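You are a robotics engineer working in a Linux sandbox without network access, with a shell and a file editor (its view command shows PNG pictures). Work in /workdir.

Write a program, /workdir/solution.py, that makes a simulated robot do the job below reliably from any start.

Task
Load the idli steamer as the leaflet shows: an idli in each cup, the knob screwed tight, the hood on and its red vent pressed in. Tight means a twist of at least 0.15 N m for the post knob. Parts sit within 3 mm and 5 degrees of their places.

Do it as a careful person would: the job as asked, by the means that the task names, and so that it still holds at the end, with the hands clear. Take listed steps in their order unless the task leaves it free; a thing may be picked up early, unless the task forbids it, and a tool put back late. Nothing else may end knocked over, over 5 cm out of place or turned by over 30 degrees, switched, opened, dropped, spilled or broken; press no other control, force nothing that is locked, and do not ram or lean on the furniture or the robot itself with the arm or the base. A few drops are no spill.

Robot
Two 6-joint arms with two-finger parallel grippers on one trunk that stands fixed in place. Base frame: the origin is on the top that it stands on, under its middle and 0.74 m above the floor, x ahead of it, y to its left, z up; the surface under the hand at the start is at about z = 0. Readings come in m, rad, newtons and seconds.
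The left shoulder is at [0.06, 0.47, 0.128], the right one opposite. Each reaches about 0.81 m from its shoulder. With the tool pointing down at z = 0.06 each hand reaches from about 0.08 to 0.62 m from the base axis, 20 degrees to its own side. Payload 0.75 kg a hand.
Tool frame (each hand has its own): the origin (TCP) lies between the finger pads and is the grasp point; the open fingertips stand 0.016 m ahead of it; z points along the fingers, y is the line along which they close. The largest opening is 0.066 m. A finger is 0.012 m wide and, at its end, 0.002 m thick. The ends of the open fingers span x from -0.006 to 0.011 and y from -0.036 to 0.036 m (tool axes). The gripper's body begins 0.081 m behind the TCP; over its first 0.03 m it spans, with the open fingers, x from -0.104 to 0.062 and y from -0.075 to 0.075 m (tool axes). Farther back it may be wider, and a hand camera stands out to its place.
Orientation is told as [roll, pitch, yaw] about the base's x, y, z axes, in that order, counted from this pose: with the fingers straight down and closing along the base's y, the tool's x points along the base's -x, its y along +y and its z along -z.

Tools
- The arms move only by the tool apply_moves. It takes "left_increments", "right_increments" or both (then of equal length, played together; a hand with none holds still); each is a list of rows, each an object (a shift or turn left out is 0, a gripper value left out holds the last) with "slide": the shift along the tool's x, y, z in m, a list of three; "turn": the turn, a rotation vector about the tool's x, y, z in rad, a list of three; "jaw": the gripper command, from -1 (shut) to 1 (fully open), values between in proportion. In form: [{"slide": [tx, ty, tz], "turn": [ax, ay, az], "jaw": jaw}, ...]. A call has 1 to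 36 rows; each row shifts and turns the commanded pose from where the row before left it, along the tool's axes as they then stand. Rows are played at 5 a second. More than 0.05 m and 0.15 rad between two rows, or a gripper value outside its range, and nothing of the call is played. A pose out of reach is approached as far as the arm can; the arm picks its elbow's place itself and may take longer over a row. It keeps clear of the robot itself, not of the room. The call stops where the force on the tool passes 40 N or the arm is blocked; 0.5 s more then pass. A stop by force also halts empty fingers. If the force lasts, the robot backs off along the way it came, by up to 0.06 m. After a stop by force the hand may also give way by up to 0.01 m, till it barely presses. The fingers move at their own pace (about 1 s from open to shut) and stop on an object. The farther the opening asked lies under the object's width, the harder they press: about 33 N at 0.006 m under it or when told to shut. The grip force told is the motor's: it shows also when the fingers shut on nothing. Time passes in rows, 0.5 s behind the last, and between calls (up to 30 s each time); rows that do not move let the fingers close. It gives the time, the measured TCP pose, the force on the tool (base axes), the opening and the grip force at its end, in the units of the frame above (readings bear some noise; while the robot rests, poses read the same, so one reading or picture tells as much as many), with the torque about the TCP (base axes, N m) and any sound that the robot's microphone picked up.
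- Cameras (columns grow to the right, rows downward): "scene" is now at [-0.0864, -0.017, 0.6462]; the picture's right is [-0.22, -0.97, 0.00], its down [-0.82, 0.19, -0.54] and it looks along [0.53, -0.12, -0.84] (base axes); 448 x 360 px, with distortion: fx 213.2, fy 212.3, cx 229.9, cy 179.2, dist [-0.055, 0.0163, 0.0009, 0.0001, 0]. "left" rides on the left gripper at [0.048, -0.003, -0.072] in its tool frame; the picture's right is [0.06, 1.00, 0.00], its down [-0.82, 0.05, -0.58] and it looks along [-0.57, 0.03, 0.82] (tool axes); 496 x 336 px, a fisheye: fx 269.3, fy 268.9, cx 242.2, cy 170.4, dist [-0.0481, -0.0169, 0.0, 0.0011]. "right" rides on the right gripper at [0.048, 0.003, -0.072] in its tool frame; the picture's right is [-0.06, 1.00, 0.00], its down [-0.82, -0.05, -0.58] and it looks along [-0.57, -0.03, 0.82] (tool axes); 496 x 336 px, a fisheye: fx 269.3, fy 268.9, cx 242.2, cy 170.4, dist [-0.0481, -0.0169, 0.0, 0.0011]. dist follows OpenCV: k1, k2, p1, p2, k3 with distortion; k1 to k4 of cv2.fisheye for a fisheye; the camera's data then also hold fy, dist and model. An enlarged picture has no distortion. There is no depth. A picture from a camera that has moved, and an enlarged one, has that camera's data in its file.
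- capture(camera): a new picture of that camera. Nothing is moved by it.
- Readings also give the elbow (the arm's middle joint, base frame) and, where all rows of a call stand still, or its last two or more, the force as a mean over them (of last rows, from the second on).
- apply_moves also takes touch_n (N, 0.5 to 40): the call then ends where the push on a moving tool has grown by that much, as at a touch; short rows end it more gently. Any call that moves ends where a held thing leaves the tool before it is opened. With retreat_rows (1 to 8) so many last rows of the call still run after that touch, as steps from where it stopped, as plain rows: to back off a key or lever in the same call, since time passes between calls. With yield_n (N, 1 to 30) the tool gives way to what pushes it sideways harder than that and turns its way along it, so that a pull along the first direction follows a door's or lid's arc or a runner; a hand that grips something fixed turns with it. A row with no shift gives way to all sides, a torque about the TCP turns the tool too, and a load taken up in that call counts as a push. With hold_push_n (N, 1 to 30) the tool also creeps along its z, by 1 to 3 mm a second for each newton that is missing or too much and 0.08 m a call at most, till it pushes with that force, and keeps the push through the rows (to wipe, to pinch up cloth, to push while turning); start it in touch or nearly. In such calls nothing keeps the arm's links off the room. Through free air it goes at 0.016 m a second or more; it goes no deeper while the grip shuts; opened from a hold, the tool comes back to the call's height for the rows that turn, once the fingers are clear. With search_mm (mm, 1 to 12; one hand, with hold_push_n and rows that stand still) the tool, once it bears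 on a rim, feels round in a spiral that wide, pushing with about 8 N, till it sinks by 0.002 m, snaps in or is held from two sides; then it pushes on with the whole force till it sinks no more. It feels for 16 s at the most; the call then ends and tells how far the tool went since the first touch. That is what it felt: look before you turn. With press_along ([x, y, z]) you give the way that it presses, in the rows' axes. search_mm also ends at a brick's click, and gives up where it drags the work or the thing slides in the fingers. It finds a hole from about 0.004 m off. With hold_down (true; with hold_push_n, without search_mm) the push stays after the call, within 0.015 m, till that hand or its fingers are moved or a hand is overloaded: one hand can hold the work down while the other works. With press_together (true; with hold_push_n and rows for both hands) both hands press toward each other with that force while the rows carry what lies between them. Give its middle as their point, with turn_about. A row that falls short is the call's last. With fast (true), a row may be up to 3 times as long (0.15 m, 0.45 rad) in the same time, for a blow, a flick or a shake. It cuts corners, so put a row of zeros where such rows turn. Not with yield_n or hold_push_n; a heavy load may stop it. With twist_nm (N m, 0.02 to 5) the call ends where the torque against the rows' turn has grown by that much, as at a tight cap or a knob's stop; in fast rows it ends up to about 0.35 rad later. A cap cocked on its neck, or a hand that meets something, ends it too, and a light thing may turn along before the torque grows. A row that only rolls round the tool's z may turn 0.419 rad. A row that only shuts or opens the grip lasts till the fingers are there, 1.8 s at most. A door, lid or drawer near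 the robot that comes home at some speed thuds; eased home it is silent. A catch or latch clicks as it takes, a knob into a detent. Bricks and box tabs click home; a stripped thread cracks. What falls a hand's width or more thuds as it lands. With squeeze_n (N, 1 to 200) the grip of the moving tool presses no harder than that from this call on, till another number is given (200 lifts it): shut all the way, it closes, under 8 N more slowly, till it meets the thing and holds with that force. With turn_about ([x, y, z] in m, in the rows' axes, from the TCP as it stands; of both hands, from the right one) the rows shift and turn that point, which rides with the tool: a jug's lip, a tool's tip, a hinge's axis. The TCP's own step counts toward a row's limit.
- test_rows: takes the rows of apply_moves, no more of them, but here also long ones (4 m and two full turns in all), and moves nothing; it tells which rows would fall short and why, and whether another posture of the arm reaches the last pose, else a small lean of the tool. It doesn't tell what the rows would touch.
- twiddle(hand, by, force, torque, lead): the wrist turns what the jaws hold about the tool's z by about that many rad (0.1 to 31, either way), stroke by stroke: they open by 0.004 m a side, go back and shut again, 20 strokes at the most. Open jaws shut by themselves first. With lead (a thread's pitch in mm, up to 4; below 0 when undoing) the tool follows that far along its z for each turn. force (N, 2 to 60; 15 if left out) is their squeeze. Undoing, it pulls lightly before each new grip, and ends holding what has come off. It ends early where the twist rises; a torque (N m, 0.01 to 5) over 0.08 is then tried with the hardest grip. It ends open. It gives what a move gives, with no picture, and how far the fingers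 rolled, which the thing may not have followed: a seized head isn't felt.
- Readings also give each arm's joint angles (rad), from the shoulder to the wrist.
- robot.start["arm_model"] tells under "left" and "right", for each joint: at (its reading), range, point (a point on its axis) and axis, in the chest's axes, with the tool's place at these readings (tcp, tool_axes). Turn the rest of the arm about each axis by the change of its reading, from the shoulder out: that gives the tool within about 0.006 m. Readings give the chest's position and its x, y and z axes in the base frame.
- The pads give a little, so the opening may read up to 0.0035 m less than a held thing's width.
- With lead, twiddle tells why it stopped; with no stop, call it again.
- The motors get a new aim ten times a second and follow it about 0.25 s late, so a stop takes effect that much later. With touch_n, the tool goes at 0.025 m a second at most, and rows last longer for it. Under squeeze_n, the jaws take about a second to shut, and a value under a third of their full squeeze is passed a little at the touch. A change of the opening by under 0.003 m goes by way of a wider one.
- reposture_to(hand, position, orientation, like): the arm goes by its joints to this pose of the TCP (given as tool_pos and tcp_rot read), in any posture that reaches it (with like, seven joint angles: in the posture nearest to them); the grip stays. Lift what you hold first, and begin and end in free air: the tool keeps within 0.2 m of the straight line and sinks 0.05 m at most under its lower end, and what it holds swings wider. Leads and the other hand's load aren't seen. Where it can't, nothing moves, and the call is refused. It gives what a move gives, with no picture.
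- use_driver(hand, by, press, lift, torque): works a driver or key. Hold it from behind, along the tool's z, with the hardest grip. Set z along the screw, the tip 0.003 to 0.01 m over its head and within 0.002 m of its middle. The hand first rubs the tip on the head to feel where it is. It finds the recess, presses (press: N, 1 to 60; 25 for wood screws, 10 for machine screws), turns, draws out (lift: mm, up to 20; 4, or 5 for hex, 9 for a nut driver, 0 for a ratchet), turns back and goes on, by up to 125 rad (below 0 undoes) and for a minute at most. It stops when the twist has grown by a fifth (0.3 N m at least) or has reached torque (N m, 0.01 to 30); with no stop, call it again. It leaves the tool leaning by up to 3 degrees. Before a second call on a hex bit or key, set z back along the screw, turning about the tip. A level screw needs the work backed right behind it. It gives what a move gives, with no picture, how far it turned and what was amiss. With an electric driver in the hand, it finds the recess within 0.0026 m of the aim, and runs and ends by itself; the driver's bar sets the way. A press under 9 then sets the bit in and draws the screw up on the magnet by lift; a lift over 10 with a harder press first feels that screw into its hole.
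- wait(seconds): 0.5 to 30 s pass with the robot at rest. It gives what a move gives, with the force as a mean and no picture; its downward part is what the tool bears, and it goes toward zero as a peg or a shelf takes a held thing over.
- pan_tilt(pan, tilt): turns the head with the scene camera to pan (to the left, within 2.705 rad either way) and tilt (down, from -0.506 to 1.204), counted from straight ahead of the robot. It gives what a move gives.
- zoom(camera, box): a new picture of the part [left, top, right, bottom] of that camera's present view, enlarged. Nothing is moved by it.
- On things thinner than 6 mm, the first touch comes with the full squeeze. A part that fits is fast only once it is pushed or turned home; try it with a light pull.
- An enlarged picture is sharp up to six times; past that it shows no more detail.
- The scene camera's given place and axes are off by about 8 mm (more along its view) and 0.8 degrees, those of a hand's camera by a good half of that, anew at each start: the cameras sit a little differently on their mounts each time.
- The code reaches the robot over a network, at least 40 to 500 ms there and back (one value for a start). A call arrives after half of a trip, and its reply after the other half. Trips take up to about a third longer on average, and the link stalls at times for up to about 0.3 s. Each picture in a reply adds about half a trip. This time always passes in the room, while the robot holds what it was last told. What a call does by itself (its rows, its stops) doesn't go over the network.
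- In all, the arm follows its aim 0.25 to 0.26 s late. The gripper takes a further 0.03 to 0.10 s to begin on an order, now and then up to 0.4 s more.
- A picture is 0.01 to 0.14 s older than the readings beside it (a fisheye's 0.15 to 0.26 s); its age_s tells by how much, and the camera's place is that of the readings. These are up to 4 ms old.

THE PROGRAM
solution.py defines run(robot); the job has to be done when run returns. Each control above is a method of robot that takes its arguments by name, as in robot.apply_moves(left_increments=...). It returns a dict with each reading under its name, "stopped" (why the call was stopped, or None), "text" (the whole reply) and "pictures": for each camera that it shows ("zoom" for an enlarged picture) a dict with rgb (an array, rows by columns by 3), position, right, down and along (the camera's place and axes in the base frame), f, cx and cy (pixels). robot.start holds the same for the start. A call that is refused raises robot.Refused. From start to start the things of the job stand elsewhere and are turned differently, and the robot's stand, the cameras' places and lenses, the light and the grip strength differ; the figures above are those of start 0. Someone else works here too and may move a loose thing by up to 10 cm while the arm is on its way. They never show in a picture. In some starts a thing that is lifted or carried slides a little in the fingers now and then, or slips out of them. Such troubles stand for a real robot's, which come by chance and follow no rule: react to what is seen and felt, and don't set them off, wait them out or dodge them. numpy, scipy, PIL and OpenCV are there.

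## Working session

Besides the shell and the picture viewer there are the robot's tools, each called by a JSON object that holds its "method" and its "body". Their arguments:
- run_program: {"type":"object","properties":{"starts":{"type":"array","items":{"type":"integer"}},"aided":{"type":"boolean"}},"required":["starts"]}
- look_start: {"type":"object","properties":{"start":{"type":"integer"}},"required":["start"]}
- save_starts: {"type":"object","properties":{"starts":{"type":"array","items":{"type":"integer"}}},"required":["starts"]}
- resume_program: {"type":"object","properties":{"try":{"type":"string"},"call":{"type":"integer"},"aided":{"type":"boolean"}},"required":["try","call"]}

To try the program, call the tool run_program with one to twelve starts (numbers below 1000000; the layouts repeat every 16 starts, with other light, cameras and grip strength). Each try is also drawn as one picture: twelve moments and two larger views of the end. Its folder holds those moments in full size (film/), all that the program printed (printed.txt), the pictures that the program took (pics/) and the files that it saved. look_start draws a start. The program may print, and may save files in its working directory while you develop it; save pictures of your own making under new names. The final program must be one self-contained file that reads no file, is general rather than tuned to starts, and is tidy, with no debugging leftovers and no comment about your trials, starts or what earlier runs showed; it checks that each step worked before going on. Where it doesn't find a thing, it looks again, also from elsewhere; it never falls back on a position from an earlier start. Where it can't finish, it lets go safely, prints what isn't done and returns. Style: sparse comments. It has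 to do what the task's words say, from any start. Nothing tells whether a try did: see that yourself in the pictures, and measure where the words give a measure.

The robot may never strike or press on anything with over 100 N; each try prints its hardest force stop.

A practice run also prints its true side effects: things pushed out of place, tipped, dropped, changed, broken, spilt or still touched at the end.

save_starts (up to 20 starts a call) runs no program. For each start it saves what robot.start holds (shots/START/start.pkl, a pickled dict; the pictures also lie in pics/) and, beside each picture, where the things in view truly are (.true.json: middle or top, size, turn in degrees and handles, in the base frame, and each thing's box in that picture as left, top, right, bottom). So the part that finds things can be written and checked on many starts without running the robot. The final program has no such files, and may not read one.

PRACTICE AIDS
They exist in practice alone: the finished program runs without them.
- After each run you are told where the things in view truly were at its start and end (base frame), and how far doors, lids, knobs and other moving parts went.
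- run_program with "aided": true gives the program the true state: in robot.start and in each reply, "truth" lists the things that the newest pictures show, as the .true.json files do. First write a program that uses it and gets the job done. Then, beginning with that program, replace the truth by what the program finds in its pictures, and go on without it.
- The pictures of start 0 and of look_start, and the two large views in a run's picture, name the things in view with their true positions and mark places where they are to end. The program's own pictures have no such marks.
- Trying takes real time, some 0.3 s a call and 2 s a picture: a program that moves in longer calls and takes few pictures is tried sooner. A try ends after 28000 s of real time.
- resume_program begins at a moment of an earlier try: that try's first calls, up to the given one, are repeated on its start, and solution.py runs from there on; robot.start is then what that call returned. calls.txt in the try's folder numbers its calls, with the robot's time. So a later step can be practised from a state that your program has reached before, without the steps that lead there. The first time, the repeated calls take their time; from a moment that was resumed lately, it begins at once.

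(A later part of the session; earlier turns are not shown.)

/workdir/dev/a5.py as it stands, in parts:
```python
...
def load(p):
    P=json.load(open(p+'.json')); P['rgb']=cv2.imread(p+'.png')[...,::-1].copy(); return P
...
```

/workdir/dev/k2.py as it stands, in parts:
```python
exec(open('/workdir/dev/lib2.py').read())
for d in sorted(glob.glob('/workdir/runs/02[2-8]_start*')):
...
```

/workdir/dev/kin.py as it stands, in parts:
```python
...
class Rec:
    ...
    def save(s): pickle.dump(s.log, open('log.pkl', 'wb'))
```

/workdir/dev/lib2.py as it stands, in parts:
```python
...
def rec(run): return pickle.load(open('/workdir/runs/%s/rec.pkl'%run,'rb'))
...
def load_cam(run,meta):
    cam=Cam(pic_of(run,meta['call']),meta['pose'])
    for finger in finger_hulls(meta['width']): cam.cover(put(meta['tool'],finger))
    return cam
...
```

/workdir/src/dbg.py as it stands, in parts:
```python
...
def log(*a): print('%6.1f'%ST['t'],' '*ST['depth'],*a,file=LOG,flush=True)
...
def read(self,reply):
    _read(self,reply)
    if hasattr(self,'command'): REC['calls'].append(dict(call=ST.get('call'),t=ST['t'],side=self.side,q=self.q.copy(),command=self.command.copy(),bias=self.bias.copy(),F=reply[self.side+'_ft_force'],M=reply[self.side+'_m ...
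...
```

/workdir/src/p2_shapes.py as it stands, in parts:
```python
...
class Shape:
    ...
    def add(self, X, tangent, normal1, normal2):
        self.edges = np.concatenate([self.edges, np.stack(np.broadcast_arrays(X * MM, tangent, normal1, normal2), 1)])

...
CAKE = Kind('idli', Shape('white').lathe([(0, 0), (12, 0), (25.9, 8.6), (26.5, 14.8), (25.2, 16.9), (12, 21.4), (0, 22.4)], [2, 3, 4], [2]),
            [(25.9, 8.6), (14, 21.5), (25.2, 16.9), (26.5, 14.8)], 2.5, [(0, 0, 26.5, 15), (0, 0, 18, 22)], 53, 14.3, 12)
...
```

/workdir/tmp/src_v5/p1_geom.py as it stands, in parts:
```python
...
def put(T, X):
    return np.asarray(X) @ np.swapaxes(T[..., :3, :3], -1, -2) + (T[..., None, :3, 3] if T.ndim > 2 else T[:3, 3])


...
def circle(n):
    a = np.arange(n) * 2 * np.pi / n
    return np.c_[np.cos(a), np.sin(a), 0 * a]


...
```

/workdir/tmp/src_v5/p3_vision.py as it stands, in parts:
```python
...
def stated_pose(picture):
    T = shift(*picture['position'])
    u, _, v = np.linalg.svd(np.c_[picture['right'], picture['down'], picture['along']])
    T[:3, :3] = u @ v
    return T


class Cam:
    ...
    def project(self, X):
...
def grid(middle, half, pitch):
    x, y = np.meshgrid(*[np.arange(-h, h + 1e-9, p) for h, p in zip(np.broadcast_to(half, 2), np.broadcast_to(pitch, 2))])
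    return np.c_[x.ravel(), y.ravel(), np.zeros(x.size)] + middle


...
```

```bash
cd /workdir && cat src/p3_vision.py
```

```text
# ------------------------------------------------------------------ vision

def stated_pose(picture):
    T = shift(*picture['position'])
    u, _, v = np.linalg.svd(np.c_[picture['right'], picture['down'], picture['along']])
    T[:3, :3] = u @ v
    return T


class Cam:
    def __init__(self, picture, pose):
        self.pose, self.model, self.k = pose, picture.get('model'), picture.get('dist')
        self.f = np.array([picture['f'], picture.get('fy', picture['f'])])
        self.centre = np.array([picture['cx'], picture['cy']])
        self.rgb = cv2.GaussianBlur(picture['rgb'].astype(np.float32), (0, 0), .7)
        self.size = np.array(self.rgb.shape[1::-1])
        self.blind = np.ones(self.rgb.shape[:2], np.uint8)
        self.blind[3:-3, 3:-3] = 0
        if self.model == 'fisheye':
            self.blind[norm(np.indices(self.size).T - self.centre) > 235] = 1

    def project(self, X):
        C = (np.asarray(X) - self.pose[:3, 3]) @ self.pose[:3, :3]
        if self.model == 'fisheye':
            r = norm(C[..., :2]) + 1e-12
            t = np.minimum(np.arctan2(r, C[..., 2]), 1.45)
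            xy = C[..., :2] * (t * np.polyval([*self.k[::-1], 1], t * t) / r)[..., None]
        else:
            xy = C[..., :2] / np.maximum(C[..., 2:], .02 * norm(C)[..., None])
            if self.model == 'radial':
                k1, k2, p1, p2, k3 = self.k
                r2 = (xy ** 2).sum(-1, keepdims=True)
                xy = xy * (np.polyval([k3, k2, k1, 1], r2) + 2 * (xy * [p2, p1]).sum(-1, keepdims=True)) + r2 * [p2, p1]
        return xy * self.f + self.centre

    def read(self, uv):
        """Colours at the pixels uv, and whether each can be trusted."""
        flat = uv.reshape(-1, 2).astype(np.float32)
        grid = np.resize(flat, (len(flat) // 512 + 1, 512, 2))
        rgb = cv2.remap(self.rgb, grid, None, cv2.INTER_LINEAR, borderMode=cv2.BORDER_REPLICATE)
        x, y = np.moveaxis(np.clip(uv + .5, 0, self.size - 1).astype(int), -1, 0)
        return rgb.reshape(-1, 3)[:len(flat)].reshape(uv.shape[:-1] + (3,)), self.blind[y, x] == 0

    def cover(self, X, rim=.0012):
        """Marks the outline of the points X as not to be used."""
        hull = cv2.convexHull(self.project(X).round().astype(np.int32))
        cv2.fillPoly(self.blind, [hull], 1)
        cv2.polylines(self.blind, [hull], True, 1, int(2 * rim * self.f[0] / norm(X.mean(0) - self.pose[:3, 3])) + 3)

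    def box(self, X):
        """The part of the picture to enlarge for the points X; None if that is most of it."""
        uv = np.clip(self.project(X), 0, self.size)
        middle, half = (uv.min(0) + uv.max(0)) / 2, max(np.ptp(uv, axis=0).max() / 2, 45)
        if half > 150:
            return None
        middle = np.clip(middle, half, self.size - half)
        return [int(v) for v in np.r_[middle - half, middle + half]]


def tint(rgb, colour):
    """How well each pixel fits a named colour, from 0 to 1."""
    a, b = np.moveaxis(np.diff(np.log(rgb + 4), axis=-1), -1, 0)
    if colour == 'green':
        return ramp(a, .03, .2) * ramp(b, -.03, -.18)
    if colour == 'orange':
        return ramp(a + b, -.55, -.85) * ramp(a, -.2, -.33) * ramp(b, -.12, -.28)
    if colour == 'red':
        return ramp(a, -.35, -.55) * ramp(b - .5 * a, -.1, .1)
    if colour == 'white':
        return ramp(a, -.2, -.13) * ramp(a, .14, .08) * ramp(rgb.max(-1), 35, 60)
    if colour == 'dark':
        return ramp(rgb.max(-1), 95, 60)
    return np.ones_like(a)


def likeness(cam, kind, places, blur):
    """How much the picture looks as if the part stood upright at each of the places."""
    view = unit(places + kind.middle - cam.pose[:3, 3])
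    across = unit(np.cross(view, [0, 1e-6, 1]))
    ring = circle(28)
    out = ring[:, :1] * across[:, None] + ring[:, 1:2] * np.cross(view, across)[:, None]
    radius, height = kind.rings[(norm(out[..., :2])[..., None] * kind.rings[:, 0] + out[..., 2:] * kind.rings[:, 1]).argmax(-1)].transpose(2, 0, 1)
    rim = places[:, None] + np.dstack([unit(out[..., :2]) * radius[..., None], height])
    (inner, seen), (outer, also) = (cam.read(cam.project(rim + out * side * blur)) for side in (-1, 1))
    seen &= also
    own = tint(inner, kind.shape.colour)
    if kind is CAKE:
        core = cam.read(cam.project((rim + rim.mean(1, keepdims=True)) / 2))[0]
        score = tint(core, 'white') * (.5 + .5 * own) * ramp(norm(np.log((inner + 20) / (outer + 20))), .02, .16)
        score *= ramp(np.median(core.mean(-1), 1) / (np.median(outer.mean(-1), 1) + 1), .6, .85)[:, None]
    else:
        score = own - tint(outer, kind.shape.colour)
    return (score * seen).sum(1) / np.maximum(seen.sum(1), 14)


def grid(middle, half, pitch):
    x, y = np.meshgrid(*[np.arange(-h, h + 1e-9, p) for h, p in zip(np.broadcast_to(half, 2), np.broadcast_to(pitch, 2))])
    return np.c_[x.ravel(), y.ravel(), np.zeros(x.size)] + middle


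def seek(cam, kind, middle, half, count=1, allowed=None):
    """The best few (score, place) for the part within half of middle, at middle's height."""
    places = grid(middle, half, 1.3 * kind.blur)
    rgb, seen = cam.read(cam.project(places[:, None] + .5 * kind.hull[-24::6] + .5 * kind.hull[-24:].mean(0)))
    if kind is not DISH:
        places = places[((tint(rgb, kind.shape.colour) * seen).sum(1) > .5 * np.maximum(seen.sum(1), 1))]
    if allowed is not None:
        places = places[allowed(places)]
    found = []
    score = likeness(cam, kind, places, 1.3 * kind.blur) if len(places) else np.zeros(0)
    while len(found) < count and (score > .2).any():
        near = grid(places[score.argmax()], kind.blur, kind.blur / 3)
        fine = likeness(cam, kind, near, kind.blur) + likeness(cam, kind, near, kind.blur / 2)
        found.append((fine.max() / 2, near[fine.argmax()]))
        score[norm(places - found[-1][1]) < 1.5 * kind.rings[:, 0].max()] = 0
    return sorted(found, key=lambda f: -f[0])


def mould_pose(cam, place):
    """The mould at place, turned so that its cups lie under the three lobes in the picture."""
    ring = circle(72)
    rgb, seen = cam.read(cam.project(place + np.multiply.outer([.066, .069, .072], ring) + [0, 0, CUP_RIM * MM]))
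    share = tint(rgb, 'orange')
    share = ((share - share[seen].mean()) * seen).sum(0) if seen.any() else np.zeros(72)
    return shift(*place) @ turn('z', np.angle(-share @ (ring[:, 0] + 1j * ring[:, 1]) ** 3) / 3)


def measure(cam, shape, T, reach, others):
    """Seeks each edge of the shape along its normal in the picture, up to reach pixels away."""
    eye = cam.pose[:3, 3]
    X, tangent, out, rim = shape.outline(put(inv(T), eye))
    uv = cam.project(put(T, X))
    k = cam.read(uv)[1] & (rim | (reach < 5 and shape.colour != 'white'))
    for other, U in others:
        k[k] = ~other.hides(put(inv(U) @ T, X[k]), put(inv(U), eye))
    X, tangent, out, rim, uv = X[k], tangent[k], out[k], rim[k], uv[k]
    along = unit(cam.project(put(T, X + tangent * 1e-4)) - uv)
    normal = along[:, ::-1] * [1, -1]
    normal *= np.where(((cam.project(put(T, X + out * 1e-4)) - uv) * normal).sum(1) < 0, -1, 1)[:, None]
    s = np.arange(-reach - 3, reach + 4)
    rgb, seen = cam.read(uv[:, None, None] + s[:, None, None] * normal[:, None, None] + np.c_[[-1.2, 0, 1.2]] * along[:, None, None])
    rgb, own = rgb.mean(2), tint(rgb.mean(2), shape.colour)
    change, hue = rgb[:, 2:] - rgb[:, :-2], unit(rgb[:, 1:-1])
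    if shape.colour == 'green':     # about as bright as the table: a change of colour counts for more than one of shade
        change = 2 * change - 1.4 * hue * (change * hue).sum(-1, keepdims=True)
    slope = norm(change)
    before, peak, after = slope[:, 1:-3], slope[:, 2:-2], slope[:, 3:-1]
    contrast = peak / (rgb[:, 3:-3].mean(2) + 30)
    inner, outer = own[:, :-6], own[:, 6:]
    if shape.glossy:                # its flanks mirror what is round them
        inner, outer = np.maximum(inner, .4), np.where(rim[:, None], outer, np.maximum(outer, .4))
    apart = 1.05 - outer if reach >= 5 and shape.colour != 'white' else 1.3 - .3 * outer
    score = (np.sqrt(contrast) * (peak >= before) * (peak > after) * (contrast > .012) * seen[:, 3:-3, 1]
             * inner * np.where(rim[:, None], apart, outer) * np.exp(-.8 * (s[3:-3] / reach) ** 2))
    best = np.arange(len(X)), score.argmax(1)
    offset = s[3:-3][best[1]] + .5 * (before - after)[best] / np.minimum((before - 2 * peak + after)[best], -1e-6)
    weight = np.minimum(1, contrast[best] / .08) * (score[best] > .04)
    return cam, X, normal, uv + normal * np.where(weight > 0, offset, 9)[:, None], weight, rim


def sharpness(cam, shape, T):
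    """How much the picture changes across the shape's edges."""
    X, tangent, _, _ = shape.outline(put(inv(T), cam.pose[:3, 3]))
    uv = cam.project(put(T, X))
    normal = unit(cam.project(put(T, X + tangent * 1e-4)) - uv)[:, ::-1] * [1, -1]
    rgb, seen = cam.read(uv[:, None] + np.c_[[-1.5, 1.5]] * normal[:, None])
    return np.minimum(norm(rgb[:, 0] - rgb[:, 1]), 8) @ seen.all(1) / max(seen.all(1).sum(), 1)


def narrowing(cam, place, doubt):
    """Search widths in pixels for a pose that may be off by doubt."""
    first = np.clip(doubt * cam.f[0] / norm(place - cam.pose[:3, 3]), 4, 40)
    return np.geomspace(first, 2 if cam.f[0] < 400 else 3, 7).round().astype(int)


class Fit:
    """The pose T at which the shape's edges lie on those in the pictures.

    prior: how far it may be from the first guess, along and about the axes of pivot. share: the part of
    its silhouette that was found. strength: the same, with faint edges counting less. information: how
    firmly the pictures fix the pose.
    """

    def __init__(self, cams, shape, T, reaches, prior, others=(), pivot=EYE):
        guess, stiff, back = T @ pivot, np.diag(1 / np.square(prior)), inv(pivot)
        for reach in reaches:
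            self.marks = [measure(cam, shape, T, reach, others) for cam in cams]
            weight = np.concatenate([m[4] for m in self.marks]) / max(1, reach / 3) ** 2
            for scale in reach / np.array([2, 3, 4, 4]):
                r = self.misfit(T)
                J = np.array([(self.misfit(T @ pivot @ step(d * 1e-5) @ back) - r) / 1e-5 for d in np.eye(6)]).T
                w = weight / (1 + (r / scale) ** 2) ** 2
                self.information = J.T @ (J * w[:, None])
                pull = J.T @ (w * r) + stiff @ gap(inv(guess) @ T @ pivot)
                T = T @ pivot @ step(-np.linalg.solve(self.information + stiff, pull)) @ back
        rim = np.concatenate([m[5] for m in self.marks])
        self.T, self.count = T, rim.sum()
        found = (np.abs(self.misfit(T)) < .6 * reaches[-1]) * rim / max(self.count, 12)
        self.share, self.strength = found.sum(), found @ np.concatenate([m[4] for m in self.marks])
        self.good = self.share > (.7 if shape.glossy or shape.colour == 'white' else .55)

    def misfit(self, T):
        return np.concatenate([((cam.project(put(T, X)) - goal) * normal).sum(1) for cam, X, normal, goal, _, _ in self.marks])
```

View /workdir/tmp/v.png

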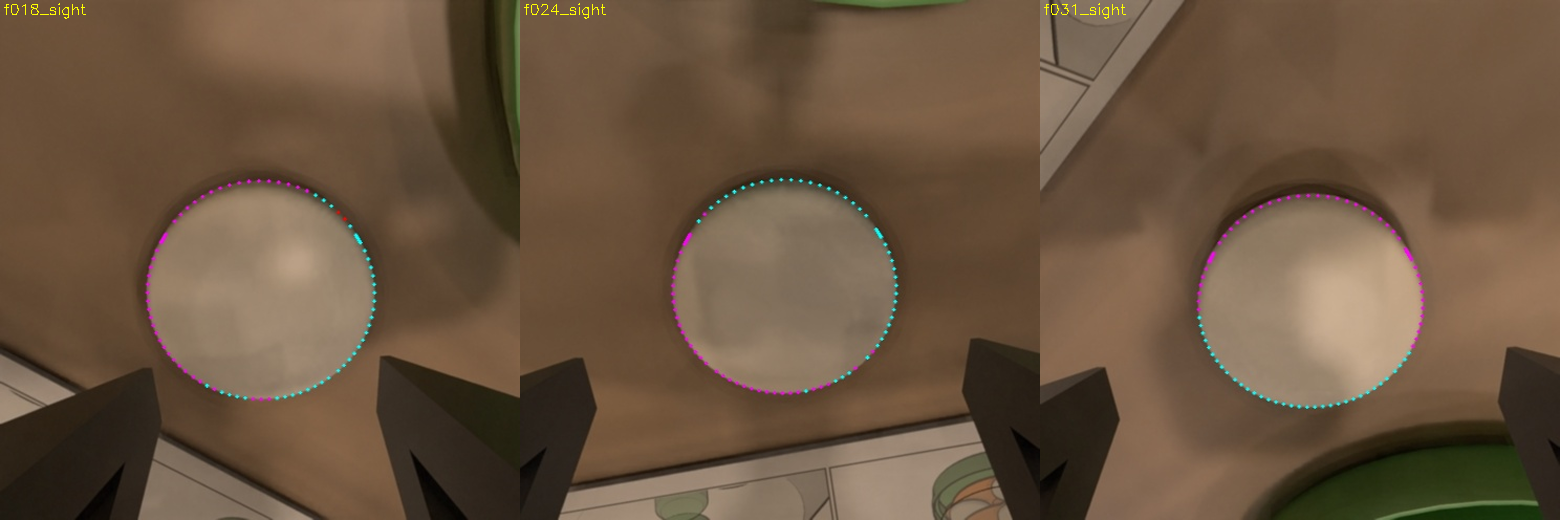

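```bash
cd /workdir && cat > dev/k3.py <<'E'
exec(open('/workdir/dev/lib2.py').read())
def ab(rgb): return np.diff(np.log(rgb+4),axis=-1)
for d in sorted(glob.glob('/workdir/runs/0[12][0-9]_start*')):
    run=d.split('/')[-1]
    try: R=rec(run)
    except Exception: continue
    if not R.get('fits') or not os.path.exists(d+'/pics/000_right.png'): continue
    seen=set(); I=[];Tb=[];O=[]
    for f in R['fits']:
        m=f.get('meta')
        if not m or m['call'] in seen or f['share']<.38 or 'sight' not in f['name'] or m['side']!='right': continue
        if f['kind']=='idli' and f['T'][2,3]<.008 and len(I)<9:
            seen.add(m['call'])
            try: cam=load_cam(run,m)
            except Exception: continue
            c=put(f['T'],CAKE.middle)
            rgb,s=cam.read(cam.project(c+circle(24)*.02)); I.append(np.c_[ab(rgb),rgb.max(-1)][s])
            if f['T'][2,3]<.002:
                rgb,s=cam.read(cam.project(c*[1,1,0]+circle(24)*.04)); Tb.append(np.c_[ab(rgb),rgb.max(-1)][s])
    if not I: continue
    I=np.vstack(I); Tb=np.vstack(Tb) if Tb else np.zeros((1,3))
    st=cv2.imread(d+'/pics/000_right.png')[...,::-1].astype(float)
    print(run,'idli a',np.percentile(I[:,0],[3,50,97]),'b',np.percentile(I[:,1],[3,50,97]),'table',np.median(Tb,0),'d',(np.median(I,0)-np.median(Tb,0))[:2],'start',np.median(ab(st[60:200,120:380]).reshape(-1,2),0))
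E
python3 dev/k3.py 2>&1 | tail -45
```

```text
013_start32 idli a [-0.08 -0.06 -0.02] b [-0.23 -0.18 -0.12] table [ -0.19  -0.29 101.9 ] d [0.13 0.11] start [-0.06 -0.21]
013_start36 idli a [0.01 0.02 0.05] b [-0.12 -0.08  0.  ] table [-0.12 -0.21 81.04] d [0.14 0.14] start [ 0.02 -0.07]
013_start43 idli a [-0.07 -0.05 -0.03] b [-0.2  -0.14 -0.1 ] table [-0.19 -0.26 89.54] d [0.14 0.11] start [-0.05 -0.15]
018_start108 idli a [-0.1  -0.08 -0.06] b [-0.2  -0.16 -0.11] table [-0.22 -0.26 91.01] d [0.14 0.11] start [-0.07 -0.14]
018_start109 idli a [-0.04 -0.02 -0.01] b [-0.17 -0.13 -0.09] table [-0.16 -0.25 90.77] d [0.14 0.12] start [-0.   -0.09]
018_start110 idli a [-0.1  -0.08 -0.06] b [-0.18 -0.15 -0.1 ] table [ -0.21  -0.25 103.09] d [0.13 0.1 ] start [-0.06 -0.15]
018_start111 idli a [-0.09 -0.07 -0.04] b [-0.18 -0.14 -0.1 ] table [-0.2  -0.27 82.05] d [0.14 0.13] start [-0.06 -0.13]
018_start112 idli a [-0.05 -0.03 -0.01] b [-0.1  -0.05 -0.01] table [-0.15 -0.14 95.18] d [0.12 0.09] start [-0.03 -0.06]
018_start113 idli a [-0.04 -0.02  0.  ] b [-0.2  -0.16 -0.12] table [-0.17 -0.31 80.18] d [0.14 0.15] start [-0.01 -0.12]
018_start114 idli a [-0.07 -0.04 -0.02] b [-0.15 -0.11 -0.07] table [0. 0. 0.] d [-0.04 -0.11] start [-0.08 -0.17]
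018_start115 idli a [-0.06 -0.04 -0.02] b [-0.2  -0.15 -0.11] table [ -0.17  -0.27 107.52] d [0.13 0.12] start [-0.07 -0.23]
020_start118 idli a [-0.07 -0.04 -0.02] b [-0.17 -0.14 -0.1 ] table [-0.17 -0.24 85.01] d [0.13 0.1 ] start [-0.03 -0.2 ]
020_start119 idli a [0.02 0.04 0.08] b [-0.1  -0.06  0.04] table [-0.08 -0.15 95.46] d [0.12 0.09] start [ 0.03 -0.16]
020_start120 idli a [-0.02 -0.01  0.02] b [-0.14 -0.1  -0.06] table [-0.15 -0.24 73.79] d [0.14 0.14] start [ 0.   -0.08]
020_start121 idli a [-0.08 -0.06 -0.03] b [-0.17 -0.13 -0.08] table [-0.18 -0.22 87.72] d [0.13 0.1 ] start [-0.07 -0.17]
020_start122 idli a [-0.07 -0.04 -0.02] b [-0.19 -0.13 -0.08] table [-0.18 -0.26 77.45] d [0.14 0.13] start [-0.04 -0.16]
020_start123 idli a [-0.02 -0.    0.02] b [-0.15 -0.1  -0.06] table [ -0.13  -0.2  105.8 ] d [0.13 0.1 ] start [-0.01 -0.13]
022_start116 idli a [-0.1  -0.07 -0.05] b [-0.21 -0.16 -0.1 ] table [-0.21 -0.29 76.18] d [0.14 0.13] start [-0.09 -0.2 ]
022_start117 idli a [-0.02 -0.01  0.02] b [-0.14 -0.1  -0.06] table [-0.15 -0.24 76.51] d [0.14 0.14] start [ 0.   -0.14]
022_start119 idli a [0.02 0.04 0.06] b [-0.1  -0.06 -0.03] table [-0.09 -0.16 96.15] d [0.13 0.09] start [ 0.03 -0.16]
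022_start130 idli a [-0.05 -0.02 -0.  ] b [-0.15 -0.11 -0.06] table [-0.16 -0.24 79.51] d [0.13 0.13] start [-0.02 -0.15]
022_start131 idli a [-0.02 -0.01  0.01] b [-0.15 -0.11 -0.07] table [-0.15 -0.21 68.95] d [0.14 0.11] start [-0.01 -0.09]
022_start135 idli a [-0.08 -0.06 -0.04] b [-0.19 -0.15 -0.11] table [-0.2  -0.26 92.58] d [0.14 0.11] start [-0.04 -0.21]
022_start138 idli a [-0.1  -0.08 -0.05] b [-0.2  -0.15 -0.1 ] table [-0.23 -0.29 94.71] d [0.15 0.14] start [-0.06 -0.18]
022_start139 idli a [-0.08 -0.06 -0.04] b [-0.2  -0.15 -0.1 ] table [-0.2  -0.26 80.12] d [0.14 0.11] start [-0.07 -0.19]
028_start200 idli a [-0.04 -0.03  0.  ] b [-0.17 -0.13 -0.08] table [-0.17 -0.27 67.58] d [0.14 0.14] start [-0.01 -0.09]
028_start202 idli a [-0.12  0.03  0.06] b [-0.24 -0.08 -0.04] table [-0.1  -0.21 65.03] d [0.13 0.13] start [ 0.02 -0.1 ]
028_start203 idli a [-0.03 -0.01  0.01] b [-0.13 -0.09 -0.06] table [-0.14 -0.19 88.14] d [0.13 0.09] start [ 0.   -0.08]
028_start204 idli a [-0.07 -0.05 -0.02] b [-0.17 -0.13 -0.08] table [-0.18 -0.23 81.06] d [0.13 0.1 ] start [-0.04 -0.12]
028_start205 idli a [-0.11 -0.08 -0.05] b [-0.2  -0.16 -0.11] table [-0.22 -0.3  79.94] d [0.14 0.14] start [-0.07 -0.22]
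028_start206 idli a [-0.22 -0.2  -0.18] b [-0.28 -0.25 -0.22] table [-0.36 -0.42 76.01] d [0.16 0.17] start [-0.21 -0.29]
028_start207 idli a [-0.13 -0.11 -0.08] b [-0.24 -0.19 -0.15] table [-0.25 -0.32 70.77] d [0.14 0.13] start [-0.12 -0.23]
```

{"method": "save_starts", "body": {"starts": [1000,1001,1002,1003,1004,1005,1006,1007,1008,1009,1010,1011,1012,1013,1014,1015,1016,1017,1018,1019]}}

```text
shots/1000: start.pkl, pics/000_scene.true.json, pics/000_right.true.json, pics/000_left.true.json
shots/1001: start.pkl, pics/000_scene.true.json, pics/000_right.true.json, pics/000_left.true.json
shots/1002: start.pkl, pics/000_scene.true.json, pics/000_right.true.json, pics/000_left.true.json
shots/1003: start.pkl, pics/000_scene.true.json, pics/000_right.true.json, pics/000_left.true.json
shots/1004: start.pkl, pics/000_scene.true.json, pics/000_right.true.json, pics/000_left.true.json
shots/1005: start.pkl, pics/000_scene.true.json, pics/000_right.true.json, pics/000_left.true.json
shots/1006: start.pkl, pics/000_scene.true.json, pics/000_right.true.json, pics/000_left.true.json
shots/1007: start.pkl, pics/000_scene.true.json, pics/000_right.true.json, pics/000_left.true.json
shots/1008: start.pkl, pics/000_scene.true.json, pics/000_right.true.json, pics/000_left.true.json
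shots/1009: start.pkl, pics/000_scene.true.json, pics/000_right.true.json, pics/000_left.true.json
shots/1010: start.pkl, pics/000_scene.true.json, pics/000_right.true.json, pics/000_left.true.json
shots/1011: start.pkl, pics/000_scene.true.json, pics/000_right.true.json, pics/000_left.true.json
shots/1012: start.pkl, pics/000_scene.true.json, pics/000_right.true.json, pics/000_left.true.json
shots/1013: start.pkl, pics/000_scene.true.json, pics/000_right.true.json, pics/000_left.true.json
shots/1014: start.pkl, pics/000_scene.true.json, pics/000_right.true.json, pics/000_left.true.json
shots/1015: start.pkl, pics/000_scene.true.json, pics/000_right.true.json, pics/000_left.true.json
shots/1016: start.pkl, pics/000_scene.true.json, pics/000_right.true.json, pics/000_left.true.json
shots/1017: start.pkl, pics/000_scene.true.json, pics/000_right.true.json, pics/000_left.true.json
shots/1018: start.pkl, pics/000_scene.true.json, pics/000_right.true.json, pics/000_left.true.json
shots/1019: start.pkl, pics/000_scene.true.json, pics/000_right.true.json, pics/000_left.true.json
```

{"method": "save_starts", "body": {"starts": [1020,1021,1022,1023,1024,1025,1026,1027,1028,1029,1030,1031,1032,1033,1034,1035,1036,1037,1038,1039]}}

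```text
shots/1020: start.pkl, pics/000_scene.true.json, pics/000_right.true.json, pics/000_left.true.json
shots/1021: start.pkl, pics/000_scene.true.json, pics/000_right.true.json, pics/000_left.true.json
shots/1022: start.pkl, pics/000_scene.true.json, pics/000_right.true.json, pics/000_left.true.json
shots/1023: start.pkl, pics/000_scene.true.json, pics/000_right.true.json, pics/000_left.true.json
shots/1024: start.pkl, pics/000_scene.true.json, pics/000_right.true.json, pics/000_left.true.json
shots/1025: start.pkl, pics/000_scene.true.json, pics/000_right.true.json, pics/000_left.true.json
shots/1026: start.pkl, pics/000_scene.true.json, pics/000_right.true.json, pics/000_left.true.json
shots/1027: start.pkl, pics/000_scene.true.json, pics/000_right.true.json, pics/000_left.true.json
shots/1028: start.pkl, pics/000_scene.true.json, pics/000_right.true.json, pics/000_left.true.json
shots/1029: start.pkl, pics/000_scene.true.json, pics/000_right.true.json, pics/000_left.true.json
shots/1030: start.pkl, pics/000_scene.true.json, pics/000_right.true.json, pics/000_left.true.json
shots/1031: start.pkl, pics/000_scene.true.json, pics/000_right.true.json, pics/000_left.true.json
shots/1032: start.pkl, pics/000_scene.true.json, pics/000_right.true.json, pics/000_left.true.json
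shots/1033: start.pkl, pics/000_scene.true.json, pics/000_right.true.json, pics/000_left.true.json
shots/1034: start.pkl, pics/000_scene.true.json, pics/000_right.true.json, pics/000_left.true.json
shots/1035: start.pkl, pics/000_scene.true.json, pics/000_right.true.json, pics/000_left.true.json
shots/1036: start.pkl, pics/000_scene.true.json, pics/000_right.true.json, pics/000_left.true.json
shots/1037: start.pkl, pics/000_scene.true.json, pics/000_right.true.json, pics/000_left.true.json
shots/1038: start.pkl, pics/000_scene.true.json, pics/000_right.true.json, pics/000_left.true.json
shots/1039: start.pkl, pics/000_scene.true.json, pics/000_right.true.json, pics/000_left.true.json
```

{"method": "save_starts", "body": {"starts": [1040,1041,1042,1043,1044,1045,1046,1047,1048,1049,1050,1051,1052,1053,1054,1055,1056,1057,1058,1059]}}

```text
shots/1040: start.pkl, pics/000_scene.true.json, pics/000_right.true.json, pics/000_left.true.json
shots/1041: start.pkl, pics/000_scene.true.json, pics/000_right.true.json, pics/000_left.true.json
shots/1042: start.pkl, pics/000_scene.true.json, pics/000_right.true.json, pics/000_left.true.json
shots/1043: start.pkl, pics/000_scene.true.json, pics/000_right.true.json, pics/000_left.true.json
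shots/1044: start.pkl, pics/000_scene.true.json, pics/000_right.true.json, pics/000_left.true.json
shots/1045: start.pkl, pics/000_scene.true.json, pics/000_right.true.json, pics/000_left.true.json
shots/1046: start.pkl, pics/000_scene.true.json, pics/000_right.true.json, pics/000_left.true.json
shots/1047: start.pkl, pics/000_scene.true.json, pics/000_right.true.json, pics/000_left.true.json
shots/1048: start.pkl, pics/000_scene.true.json, pics/000_right.true.json, pics/000_left.true.json
shots/1049: start.pkl, pics/000_scene.true.json, pics/000_right.true.json, pics/000_left.true.json
shots/1050: start.pkl, pics/000_scene.true.json, pics/000_right.true.json, pics/000_left.true.json
shots/1051: start.pkl, pics/000_scene.true.json, pics/000_right.true.json, pics/000_left.true.json
shots/1052: start.pkl, pics/000_scene.true.json, pics/000_right.true.json, pics/000_left.true.json
shots/1053: start.pkl, pics/000_scene.true.json, pics/000_right.true.json, pics/000_left.true.json
shots/1054: start.pkl, pics/000_scene.true.json, pics/000_right.true.json, pics/000_left.true.json
shots/1055: start.pkl, pics/000_scene.true.json, pics/000_right.true.json, pics/000_left.true.json
shots/1056: start.pkl, pics/000_scene.true.json, pics/000_right.true.json, pics/000_left.true.json
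shots/1057: start.pkl, pics/000_scene.true.json, pics/000_right.true.json, pics/000_left.true.json
shots/1058: start.pkl, pics/000_scene.true.json, pics/000_right.true.json, pics/000_left.true.json
shots/1059: start.pkl, pics/000_scene.true.json, pics/000_right.true.json, pics/000_left.true.json
```

```bash
cd /workdir && cat > dev/k4.py <<'E'
exec(open('/workdir/dev/lib2.py').read())
rows=[]
for s in sorted(int(x) for x in os.listdir('/workdir/shots') if x.isdigit()):
    try: st=pickle.load(open('/workdir/shots/%d/start.pkl'%s,'rb'))
    except Exception: continue
    true=[]
    for c in ('scene','left','right'):
        j=json.load(open('/workdir/shots/%d/pics/000_%s.true.json'%(s,c))); true.append(j if isinstance(j,list) else j.get('things',j))
    row=[s]
    for c,tr in zip(('scene','left','right'),true):
        p=st['pictures'][c]; cam=Cam(p,stated_pose(p))
        for t in tr:
            b=t.get('box')
            if b: cam.blind[max(b[1]-3,0):b[3]+3,max(b[0]-3,0):b[2]+3]=1
        X=grid([.3,0,0],(.18,.6),.008)
        rgb,seen=cam.read(cam.project(X))
        rgb=rgb[seen&(rgb.max(-1)>35)]
        row+=[*np.median(np.diff(np.log(rgb+4)),0),np.median(rgb.mean(-1)),len(rgb)] if len(rgb)>30 else [np.nan]*4
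    rows.append(row)
rows=np.array(rows); np.save('/workdir/tmp/casts.npy',rows)
print(len(rows))
for i,c in enumerate(('scene','left','right')):
    r=rows[:,1+4*i:5+4*i]
    print(c,'\n',np.nanpercentile(r,[0,3,25,50,75,97,100],axis=0).T)
    for j in range(3): o=np.argsort(np.nan_to_num(r[:,j],nan=np.nanmedian(r[:,j]))); print('  ',j,rows[o[:3],0],rows[o[-3:],0])
E
python3 dev/k4.py 2>&1 | tail -32
```

```text
96
scene 
 [[  -0.26   -0.23   -0.19   -0.16   -0.14   -0.06   -0.04]
 [  -0.3    -0.27   -0.23   -0.21   -0.19   -0.12   -0.11]
 [  70.85   73.25   82.44   88.96   96.95  110.81  115.38]
 [3194.   3506.75 3818.25 3979.   4171.25 4387.1  4410.  ]]
   0 [1048.    0. 1037.] [1006.  142.  139.]
   1 [   0. 1045. 1040.] [1005. 1024.  143.]
   2 [1052.  144. 1003.] [1057. 1045. 1058.]
left 
 [[  -0.24   -0.23   -0.18   -0.17   -0.13   -0.08   -0.01]
 [  -0.28   -0.28   -0.22   -0.2    -0.16   -0.09   -0.05]
 [  68.47   72.51   84.01   92.56   99.67  118.57  127.38]
 [ 228.    265.95  453.5   640.5   712.75  851.85 1202.  ]]
   0 [1026. 1045. 1038.] [   8. 1043. 1057.]
   1 [   7. 1045. 1038.] [1006. 1043. 1008.]
   2 [1015. 1054. 1011.] [1023. 1029. 1006.]
right 
 [[  -0.17   -0.1    -0.07   -0.04   -0.01    0.02    0.1 ]
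 [  -0.23   -0.22   -0.17   -0.14   -0.08   -0.01    0.  ]
 [  96.     97.23  134.21  155.9   183.89  228.57  253.63]
 [ 280.    378.5   595.25  762.    942.25 1297.55 1475.  ]]
   0 [ 138. 1023.    9.] [1024. 1017.    7.]
   1 [ 137. 1030. 1022.] [   1. 1005. 1024.]
   2 [1025. 1033.  147.] [ 136. 1029.   10.]
```

```bash
cd /workdir && grep -n "TROUBLE" runs/028_start203/dbg.txt | head -5; n=$(grep -n "TROUBLE" runs/028_start203/dbg.txt | head -1 | cut -d: -f1); sed -n "$((n-22)),$((n+14))p" runs/028_start203/dbg.txt | cut -c1-190; for s in 200 202 204 205 207; do grep -H "TROUBLE" runs/028_start$s/dbg.txt; done
```

```text
24:  87.1   !! TROUBLE something was moved while the cameras were checked
178: 336.1   !! TROUBLE the idli has slid too far in the fingers
182: 337.5    !! TROUBLE there is no free place for the idli
186: 338.6    !! TROUBLE there is no free place for the idli
190: 339.7    !! TROUBLE there is no free place for the idli
   0.0  > calibrate
   3.3   go left at [300. 420. 300.] yaw -0 tilt -0 off [-0.6 -1.3  0.1]
   6.2   go right at [ 300. -470.  300.] yaw -0 tilt -0 off [-0.  -1.  -0.3]
   6.2   > survey
   7.5      detect dish 1 of 1 [(array([ 321.8, -126.7]), np.float64(0.9))]
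  14.7   go left at [386.5 247.1 135.5] yaw -34 tilt 20 off [-0.6  3.2 -2.6]
  18.1   go left at [245.7 219.9 145.2] yaw -7 tilt -0 off [ 2.  -1.1 -2.4]
  24.0   go left at [248.8 293.4 119.3] yaw -88 tilt 35 off [ 0.8 -0.9  2.7]
  29.6   go left at [171.6 104.4 119.3] yaw -37 tilt 35 off [ 4.1  4.2 -5. ]
  34.9   go left at [233.3  79.5 144.1] yaw -108 tilt 5 off [ 0.2 -0.  -0.6]
  41.2   go left at [300. 420. 300.] yaw -0 tilt -0 off [-3.4 -3.3  4.6]
  46.1   go right at [170.8  10.  119.3] yaw 43 tilt 35 off [-0.3 -2.7 -3.7]
  50.1   go right at [227.7 148.7 119.3] yaw 75 tilt 35 off [-1.4 -0.8 -3.2]
  53.5   go right at [236.1  34.6 142.1] yaw 107 tilt 10 off [ 1.1  2.3 -6.4]
  58.7   go right at [ 324.9 -174.4  125.5] yaw 94 tilt 30 off [-0.4  0.2  8. ]
  63.1   go right at [ 305.8 -127.2  202.9] yaw 54 tilt -0 off [-1.2 -1.1 -0.4]
  67.3   go right at [ 275.6 -102.8  178.1] yaw -6 tilt 10 off [-0.5  1.1 -3.3]
  71.2   go right at [ 248.4 -148.2  112.5] yaw 29 tilt 40 off [ 0.8 -0.1  2.3]
  79.3   go right at [ 298.3 -101.5  202.9] yaw 164 tilt -15 off [-0.7 -0.3 -0.8]
  87.1   go right at [ 300. -470.  300.] yaw -0 tilt -0 off [-0.  -0.6  2.4]
  87.1   > survey
  87.1      detect dish 1 of 1 [(array([ 321.3, -107.9]), np.float64(0.89))]
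  87.1   !! TROUBLE something was moved while the cameras were checked
  87.1  snapshot 46
  87.1  > recover
  92.8  snapshot 48
  92.8  > calibrate
  92.8   > survey
  92.8      detect dish 1 of 1 [(array([ 322.2, -108.1]), np.float64(0.92))]
  99.6   go left at [380.7 265.9 135.5] yaw -32 tilt 20 off [ 1.6 -0.2 -1.8]
 103.3   go left at [155.6 220.3 145.2] yaw -23 tilt -0 off [-0.4 -0.1 -1.5]
 109.0   go left at [177.3 287.9 119.3] yaw -104 tilt 35 off [ 1.7 -0.9  1.6]
 114.9   go left at [167.2 106.9 119.3] yaw -38 tilt 35 off [ 3.1  4.3 -4.7]
 120.1   go left at [231.9  78.4 144.1] yaw -108 tilt 5 off [-0.2 -2.   0.1]
 126.0   go left at [300. 420. 300.] yaw -0 tilt -0 off [-2.8 -1.8  3.8]
 130.9   go right at [171.2  10.4 119.3] yaw 43 tilt 35 off [-0.4 -3.7 -4.2]
 134.9   go right at [146.8 143.8 119.3] yaw 82 tilt 35 off [-0.9 -0.7 -3.3]
runs/028_start200/dbg.txt: 158.3    !! TROUBLE there is no room to grasp the idli
runs/028_start202/dbg.txt: 185.4    !! TROUBLE the idli is not where it was
runs/028_start204/dbg.txt: 264.4   !! TROUBLE the idli has slid too far in the fingers
runs/028_start205/dbg.txt: 580.2    !! TROUBLE the knob is not in the fingers
runs/028_start207/dbg.txt: 560.0    !! TROUBLE the idli is not where it was
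```

```bash
cd /workdir && sed -n "164,182p" runs/028_start203/dbg.txt | cut -c1-190; echo; n=$(grep -n "TROUBLE" runs/028_start204/dbg.txt | head -1 | cut -d: -f1); sed -n "$((n-8)),$((n+12))p" runs/028_start204/dbg.txt | cut -c1-190
```

```text
 312.6   f073_sight white share 0.93/0.93 n 86 at [ 338.4 -145.    23.6] moved [0.9 0.3 0.2] lean 0.9 turned 0.0
 312.6  snapshot 165
 312.6  > fill_cup
 312.6   > draw_steamer
 312.6   > take right idli[ 455. -486.    0.]  
 318.4    go right at [ 435.  -478.8   72.6] yaw -20 tilt 20 off [1.8 3.4 3.3]
 318.4    f074_sight white share 1.00/1.00 n 87 at [ 453.4 -484.8    3.1] moved [-3.2  2.   3.1] lean 0.5 turned -0.0
 330.5     f075_look_at_load white share 1.00/0.98 n 67 at [ 452.2 -483.    25. ] moved [-0.6  0.4 -0.2] lean 0.3 turned -0.0
 330.5    look_at_load slid 0.8 middle in tool [ 1.5  0.1 11.9] rot [-20.6  -0.1] F [ 0.1 -0.2 -3.6] w 51.9
 336.1   go right at [ 269.1 -103.8   87.1] yaw 47 tilt 21 off [ 1.6 -2.1  0.3]
 336.1    f076_look_at_load white share 0.33/0.26 n 64 at [ 274.2 -103.1   60.8] moved [ 1.2  1.  -0.6] lean 1.2 turned 0.0
 336.1    f077_look_at_load white share 0.98/0.98 n 59 at [ 272.7 -104.2   66.7] moved [-0.2 -0.   5.2] lean 2.3 turned -0.0
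 336.1    f078_look_at_load white share 0.98/0.98 n 59 at [ 272.7 -104.3   66.7] moved [-0.  -0.   0.1] lean 2.4 turned -0.0
 336.1   look_at_load slid 6.5 middle in tool [-0.7  0.1  7.1] rot [-23.1  -0.3] F [-1.4 -4.2 -1.6] w 51.4
 336.1   !! TROUBLE the idli has slid too far in the fingers
 336.1  snapshot 178
 336.1  > recover
 337.5   > put_aside right
 337.5    !! TROUBLE there is no free place for the idli

 244.0    f072_sight white share 0.97/0.97 n 88 at [  35.4 -130.3    1.4] moved [ 0.6 -1.7  1.4] lean 0.5 turned 0.0
 260.9     f073_look_at_load white share 1.00/0.96 n 69 at [  36.  -133.2   22.2] moved [-0.1 -0.7  0.2] lean 1.2 turned 0.0
 260.9    look_at_load slid 1.0 middle in tool [ 1.2  0.1 12. ] rot [-16.6  -0.1] F [ 0.9  0.3 -2.9] w 51.7
 264.4   go right at [ 264.1 -125.4   88.3] yaw 52 tilt 17 off [-3.1  2.8  2.5]
 264.4    f074_look_at_load white share 0.41/0.33 n 69 at [ 263.2 -119.5   64.7] moved [0.8 1.  0.1] lean 1.3 turned 0.0
 264.4    f075_look_at_load white share 0.98/0.98 n 58 at [ 262.1 -120.7   70.8] moved [-0.2 -0.2  6.2] lean 1.3 turned -0.0
 264.4    f076_look_at_load white share 0.98/0.98 n 58 at [ 262.1 -120.7   70.8] moved [-0. -0.  0.] lean 1.4 turned -0.0
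 264.4   look_at_load slid 7.0 middle in tool [-0.7  0.1  6.1] rot [-18.2  -0.4] F [-1.3 -3.1 -1. ] w 51.3
 264.4   !! TROUBLE the idli has slid too far in the fingers
 264.4  snapshot 143
 264.4  > recover
 265.9   > put_aside right
 265.9    > set_down right [120. 137.   0.]
 269.6     go right at [119.8 134.5  49.9] yaw 83 tilt 18 off [ 1.  -1.4 -1.7]
 269.6      f077_look_at_load white share 0.83/0.80 n 58 at [121.1 135.6  28.1] moved [ 0.1  0.2 -0.2] lean 0.3 turned 0.0
 269.6      f078_look_at_load white share 0.81/0.78 n 58 at [121.1 135.6  28.1] moved [ 0.1  0.2 -0.1] lean 0.3 turned 0.0
 269.6      f079_look_at_load white share 0.88/0.71 n 60 at [121.5 138.9  26.6] moved [0.1 1.8 4. ] lean 2.5 turned -0.0
 269.6      f080_look_at_load white share 0.83/0.80 n 58 at [121.1 135.6  28.2] moved [ 0.3  2.  -5.8] lean 0.4 turned 0.0
 269.6      f081_look_at_load white share 0.83/0.80 n 58 at [121.1 135.6  28.1] moved [0.7 5.9 1.7] lean 0.3 turned 0.0
 269.6      f082_look_at_load white share 0.87/0.70 n 60 at [121.5 138.9  26.7] moved [-0.3 -2.2 -3.4] lean 2.6 turned -0.0
 269.6      f083_look_at_load white share 0.49/0.27 n 69 at [121.3 141.4  16.6] moved [-0.3  2.4 -0.2] lean 2.3 turned 0.0
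```

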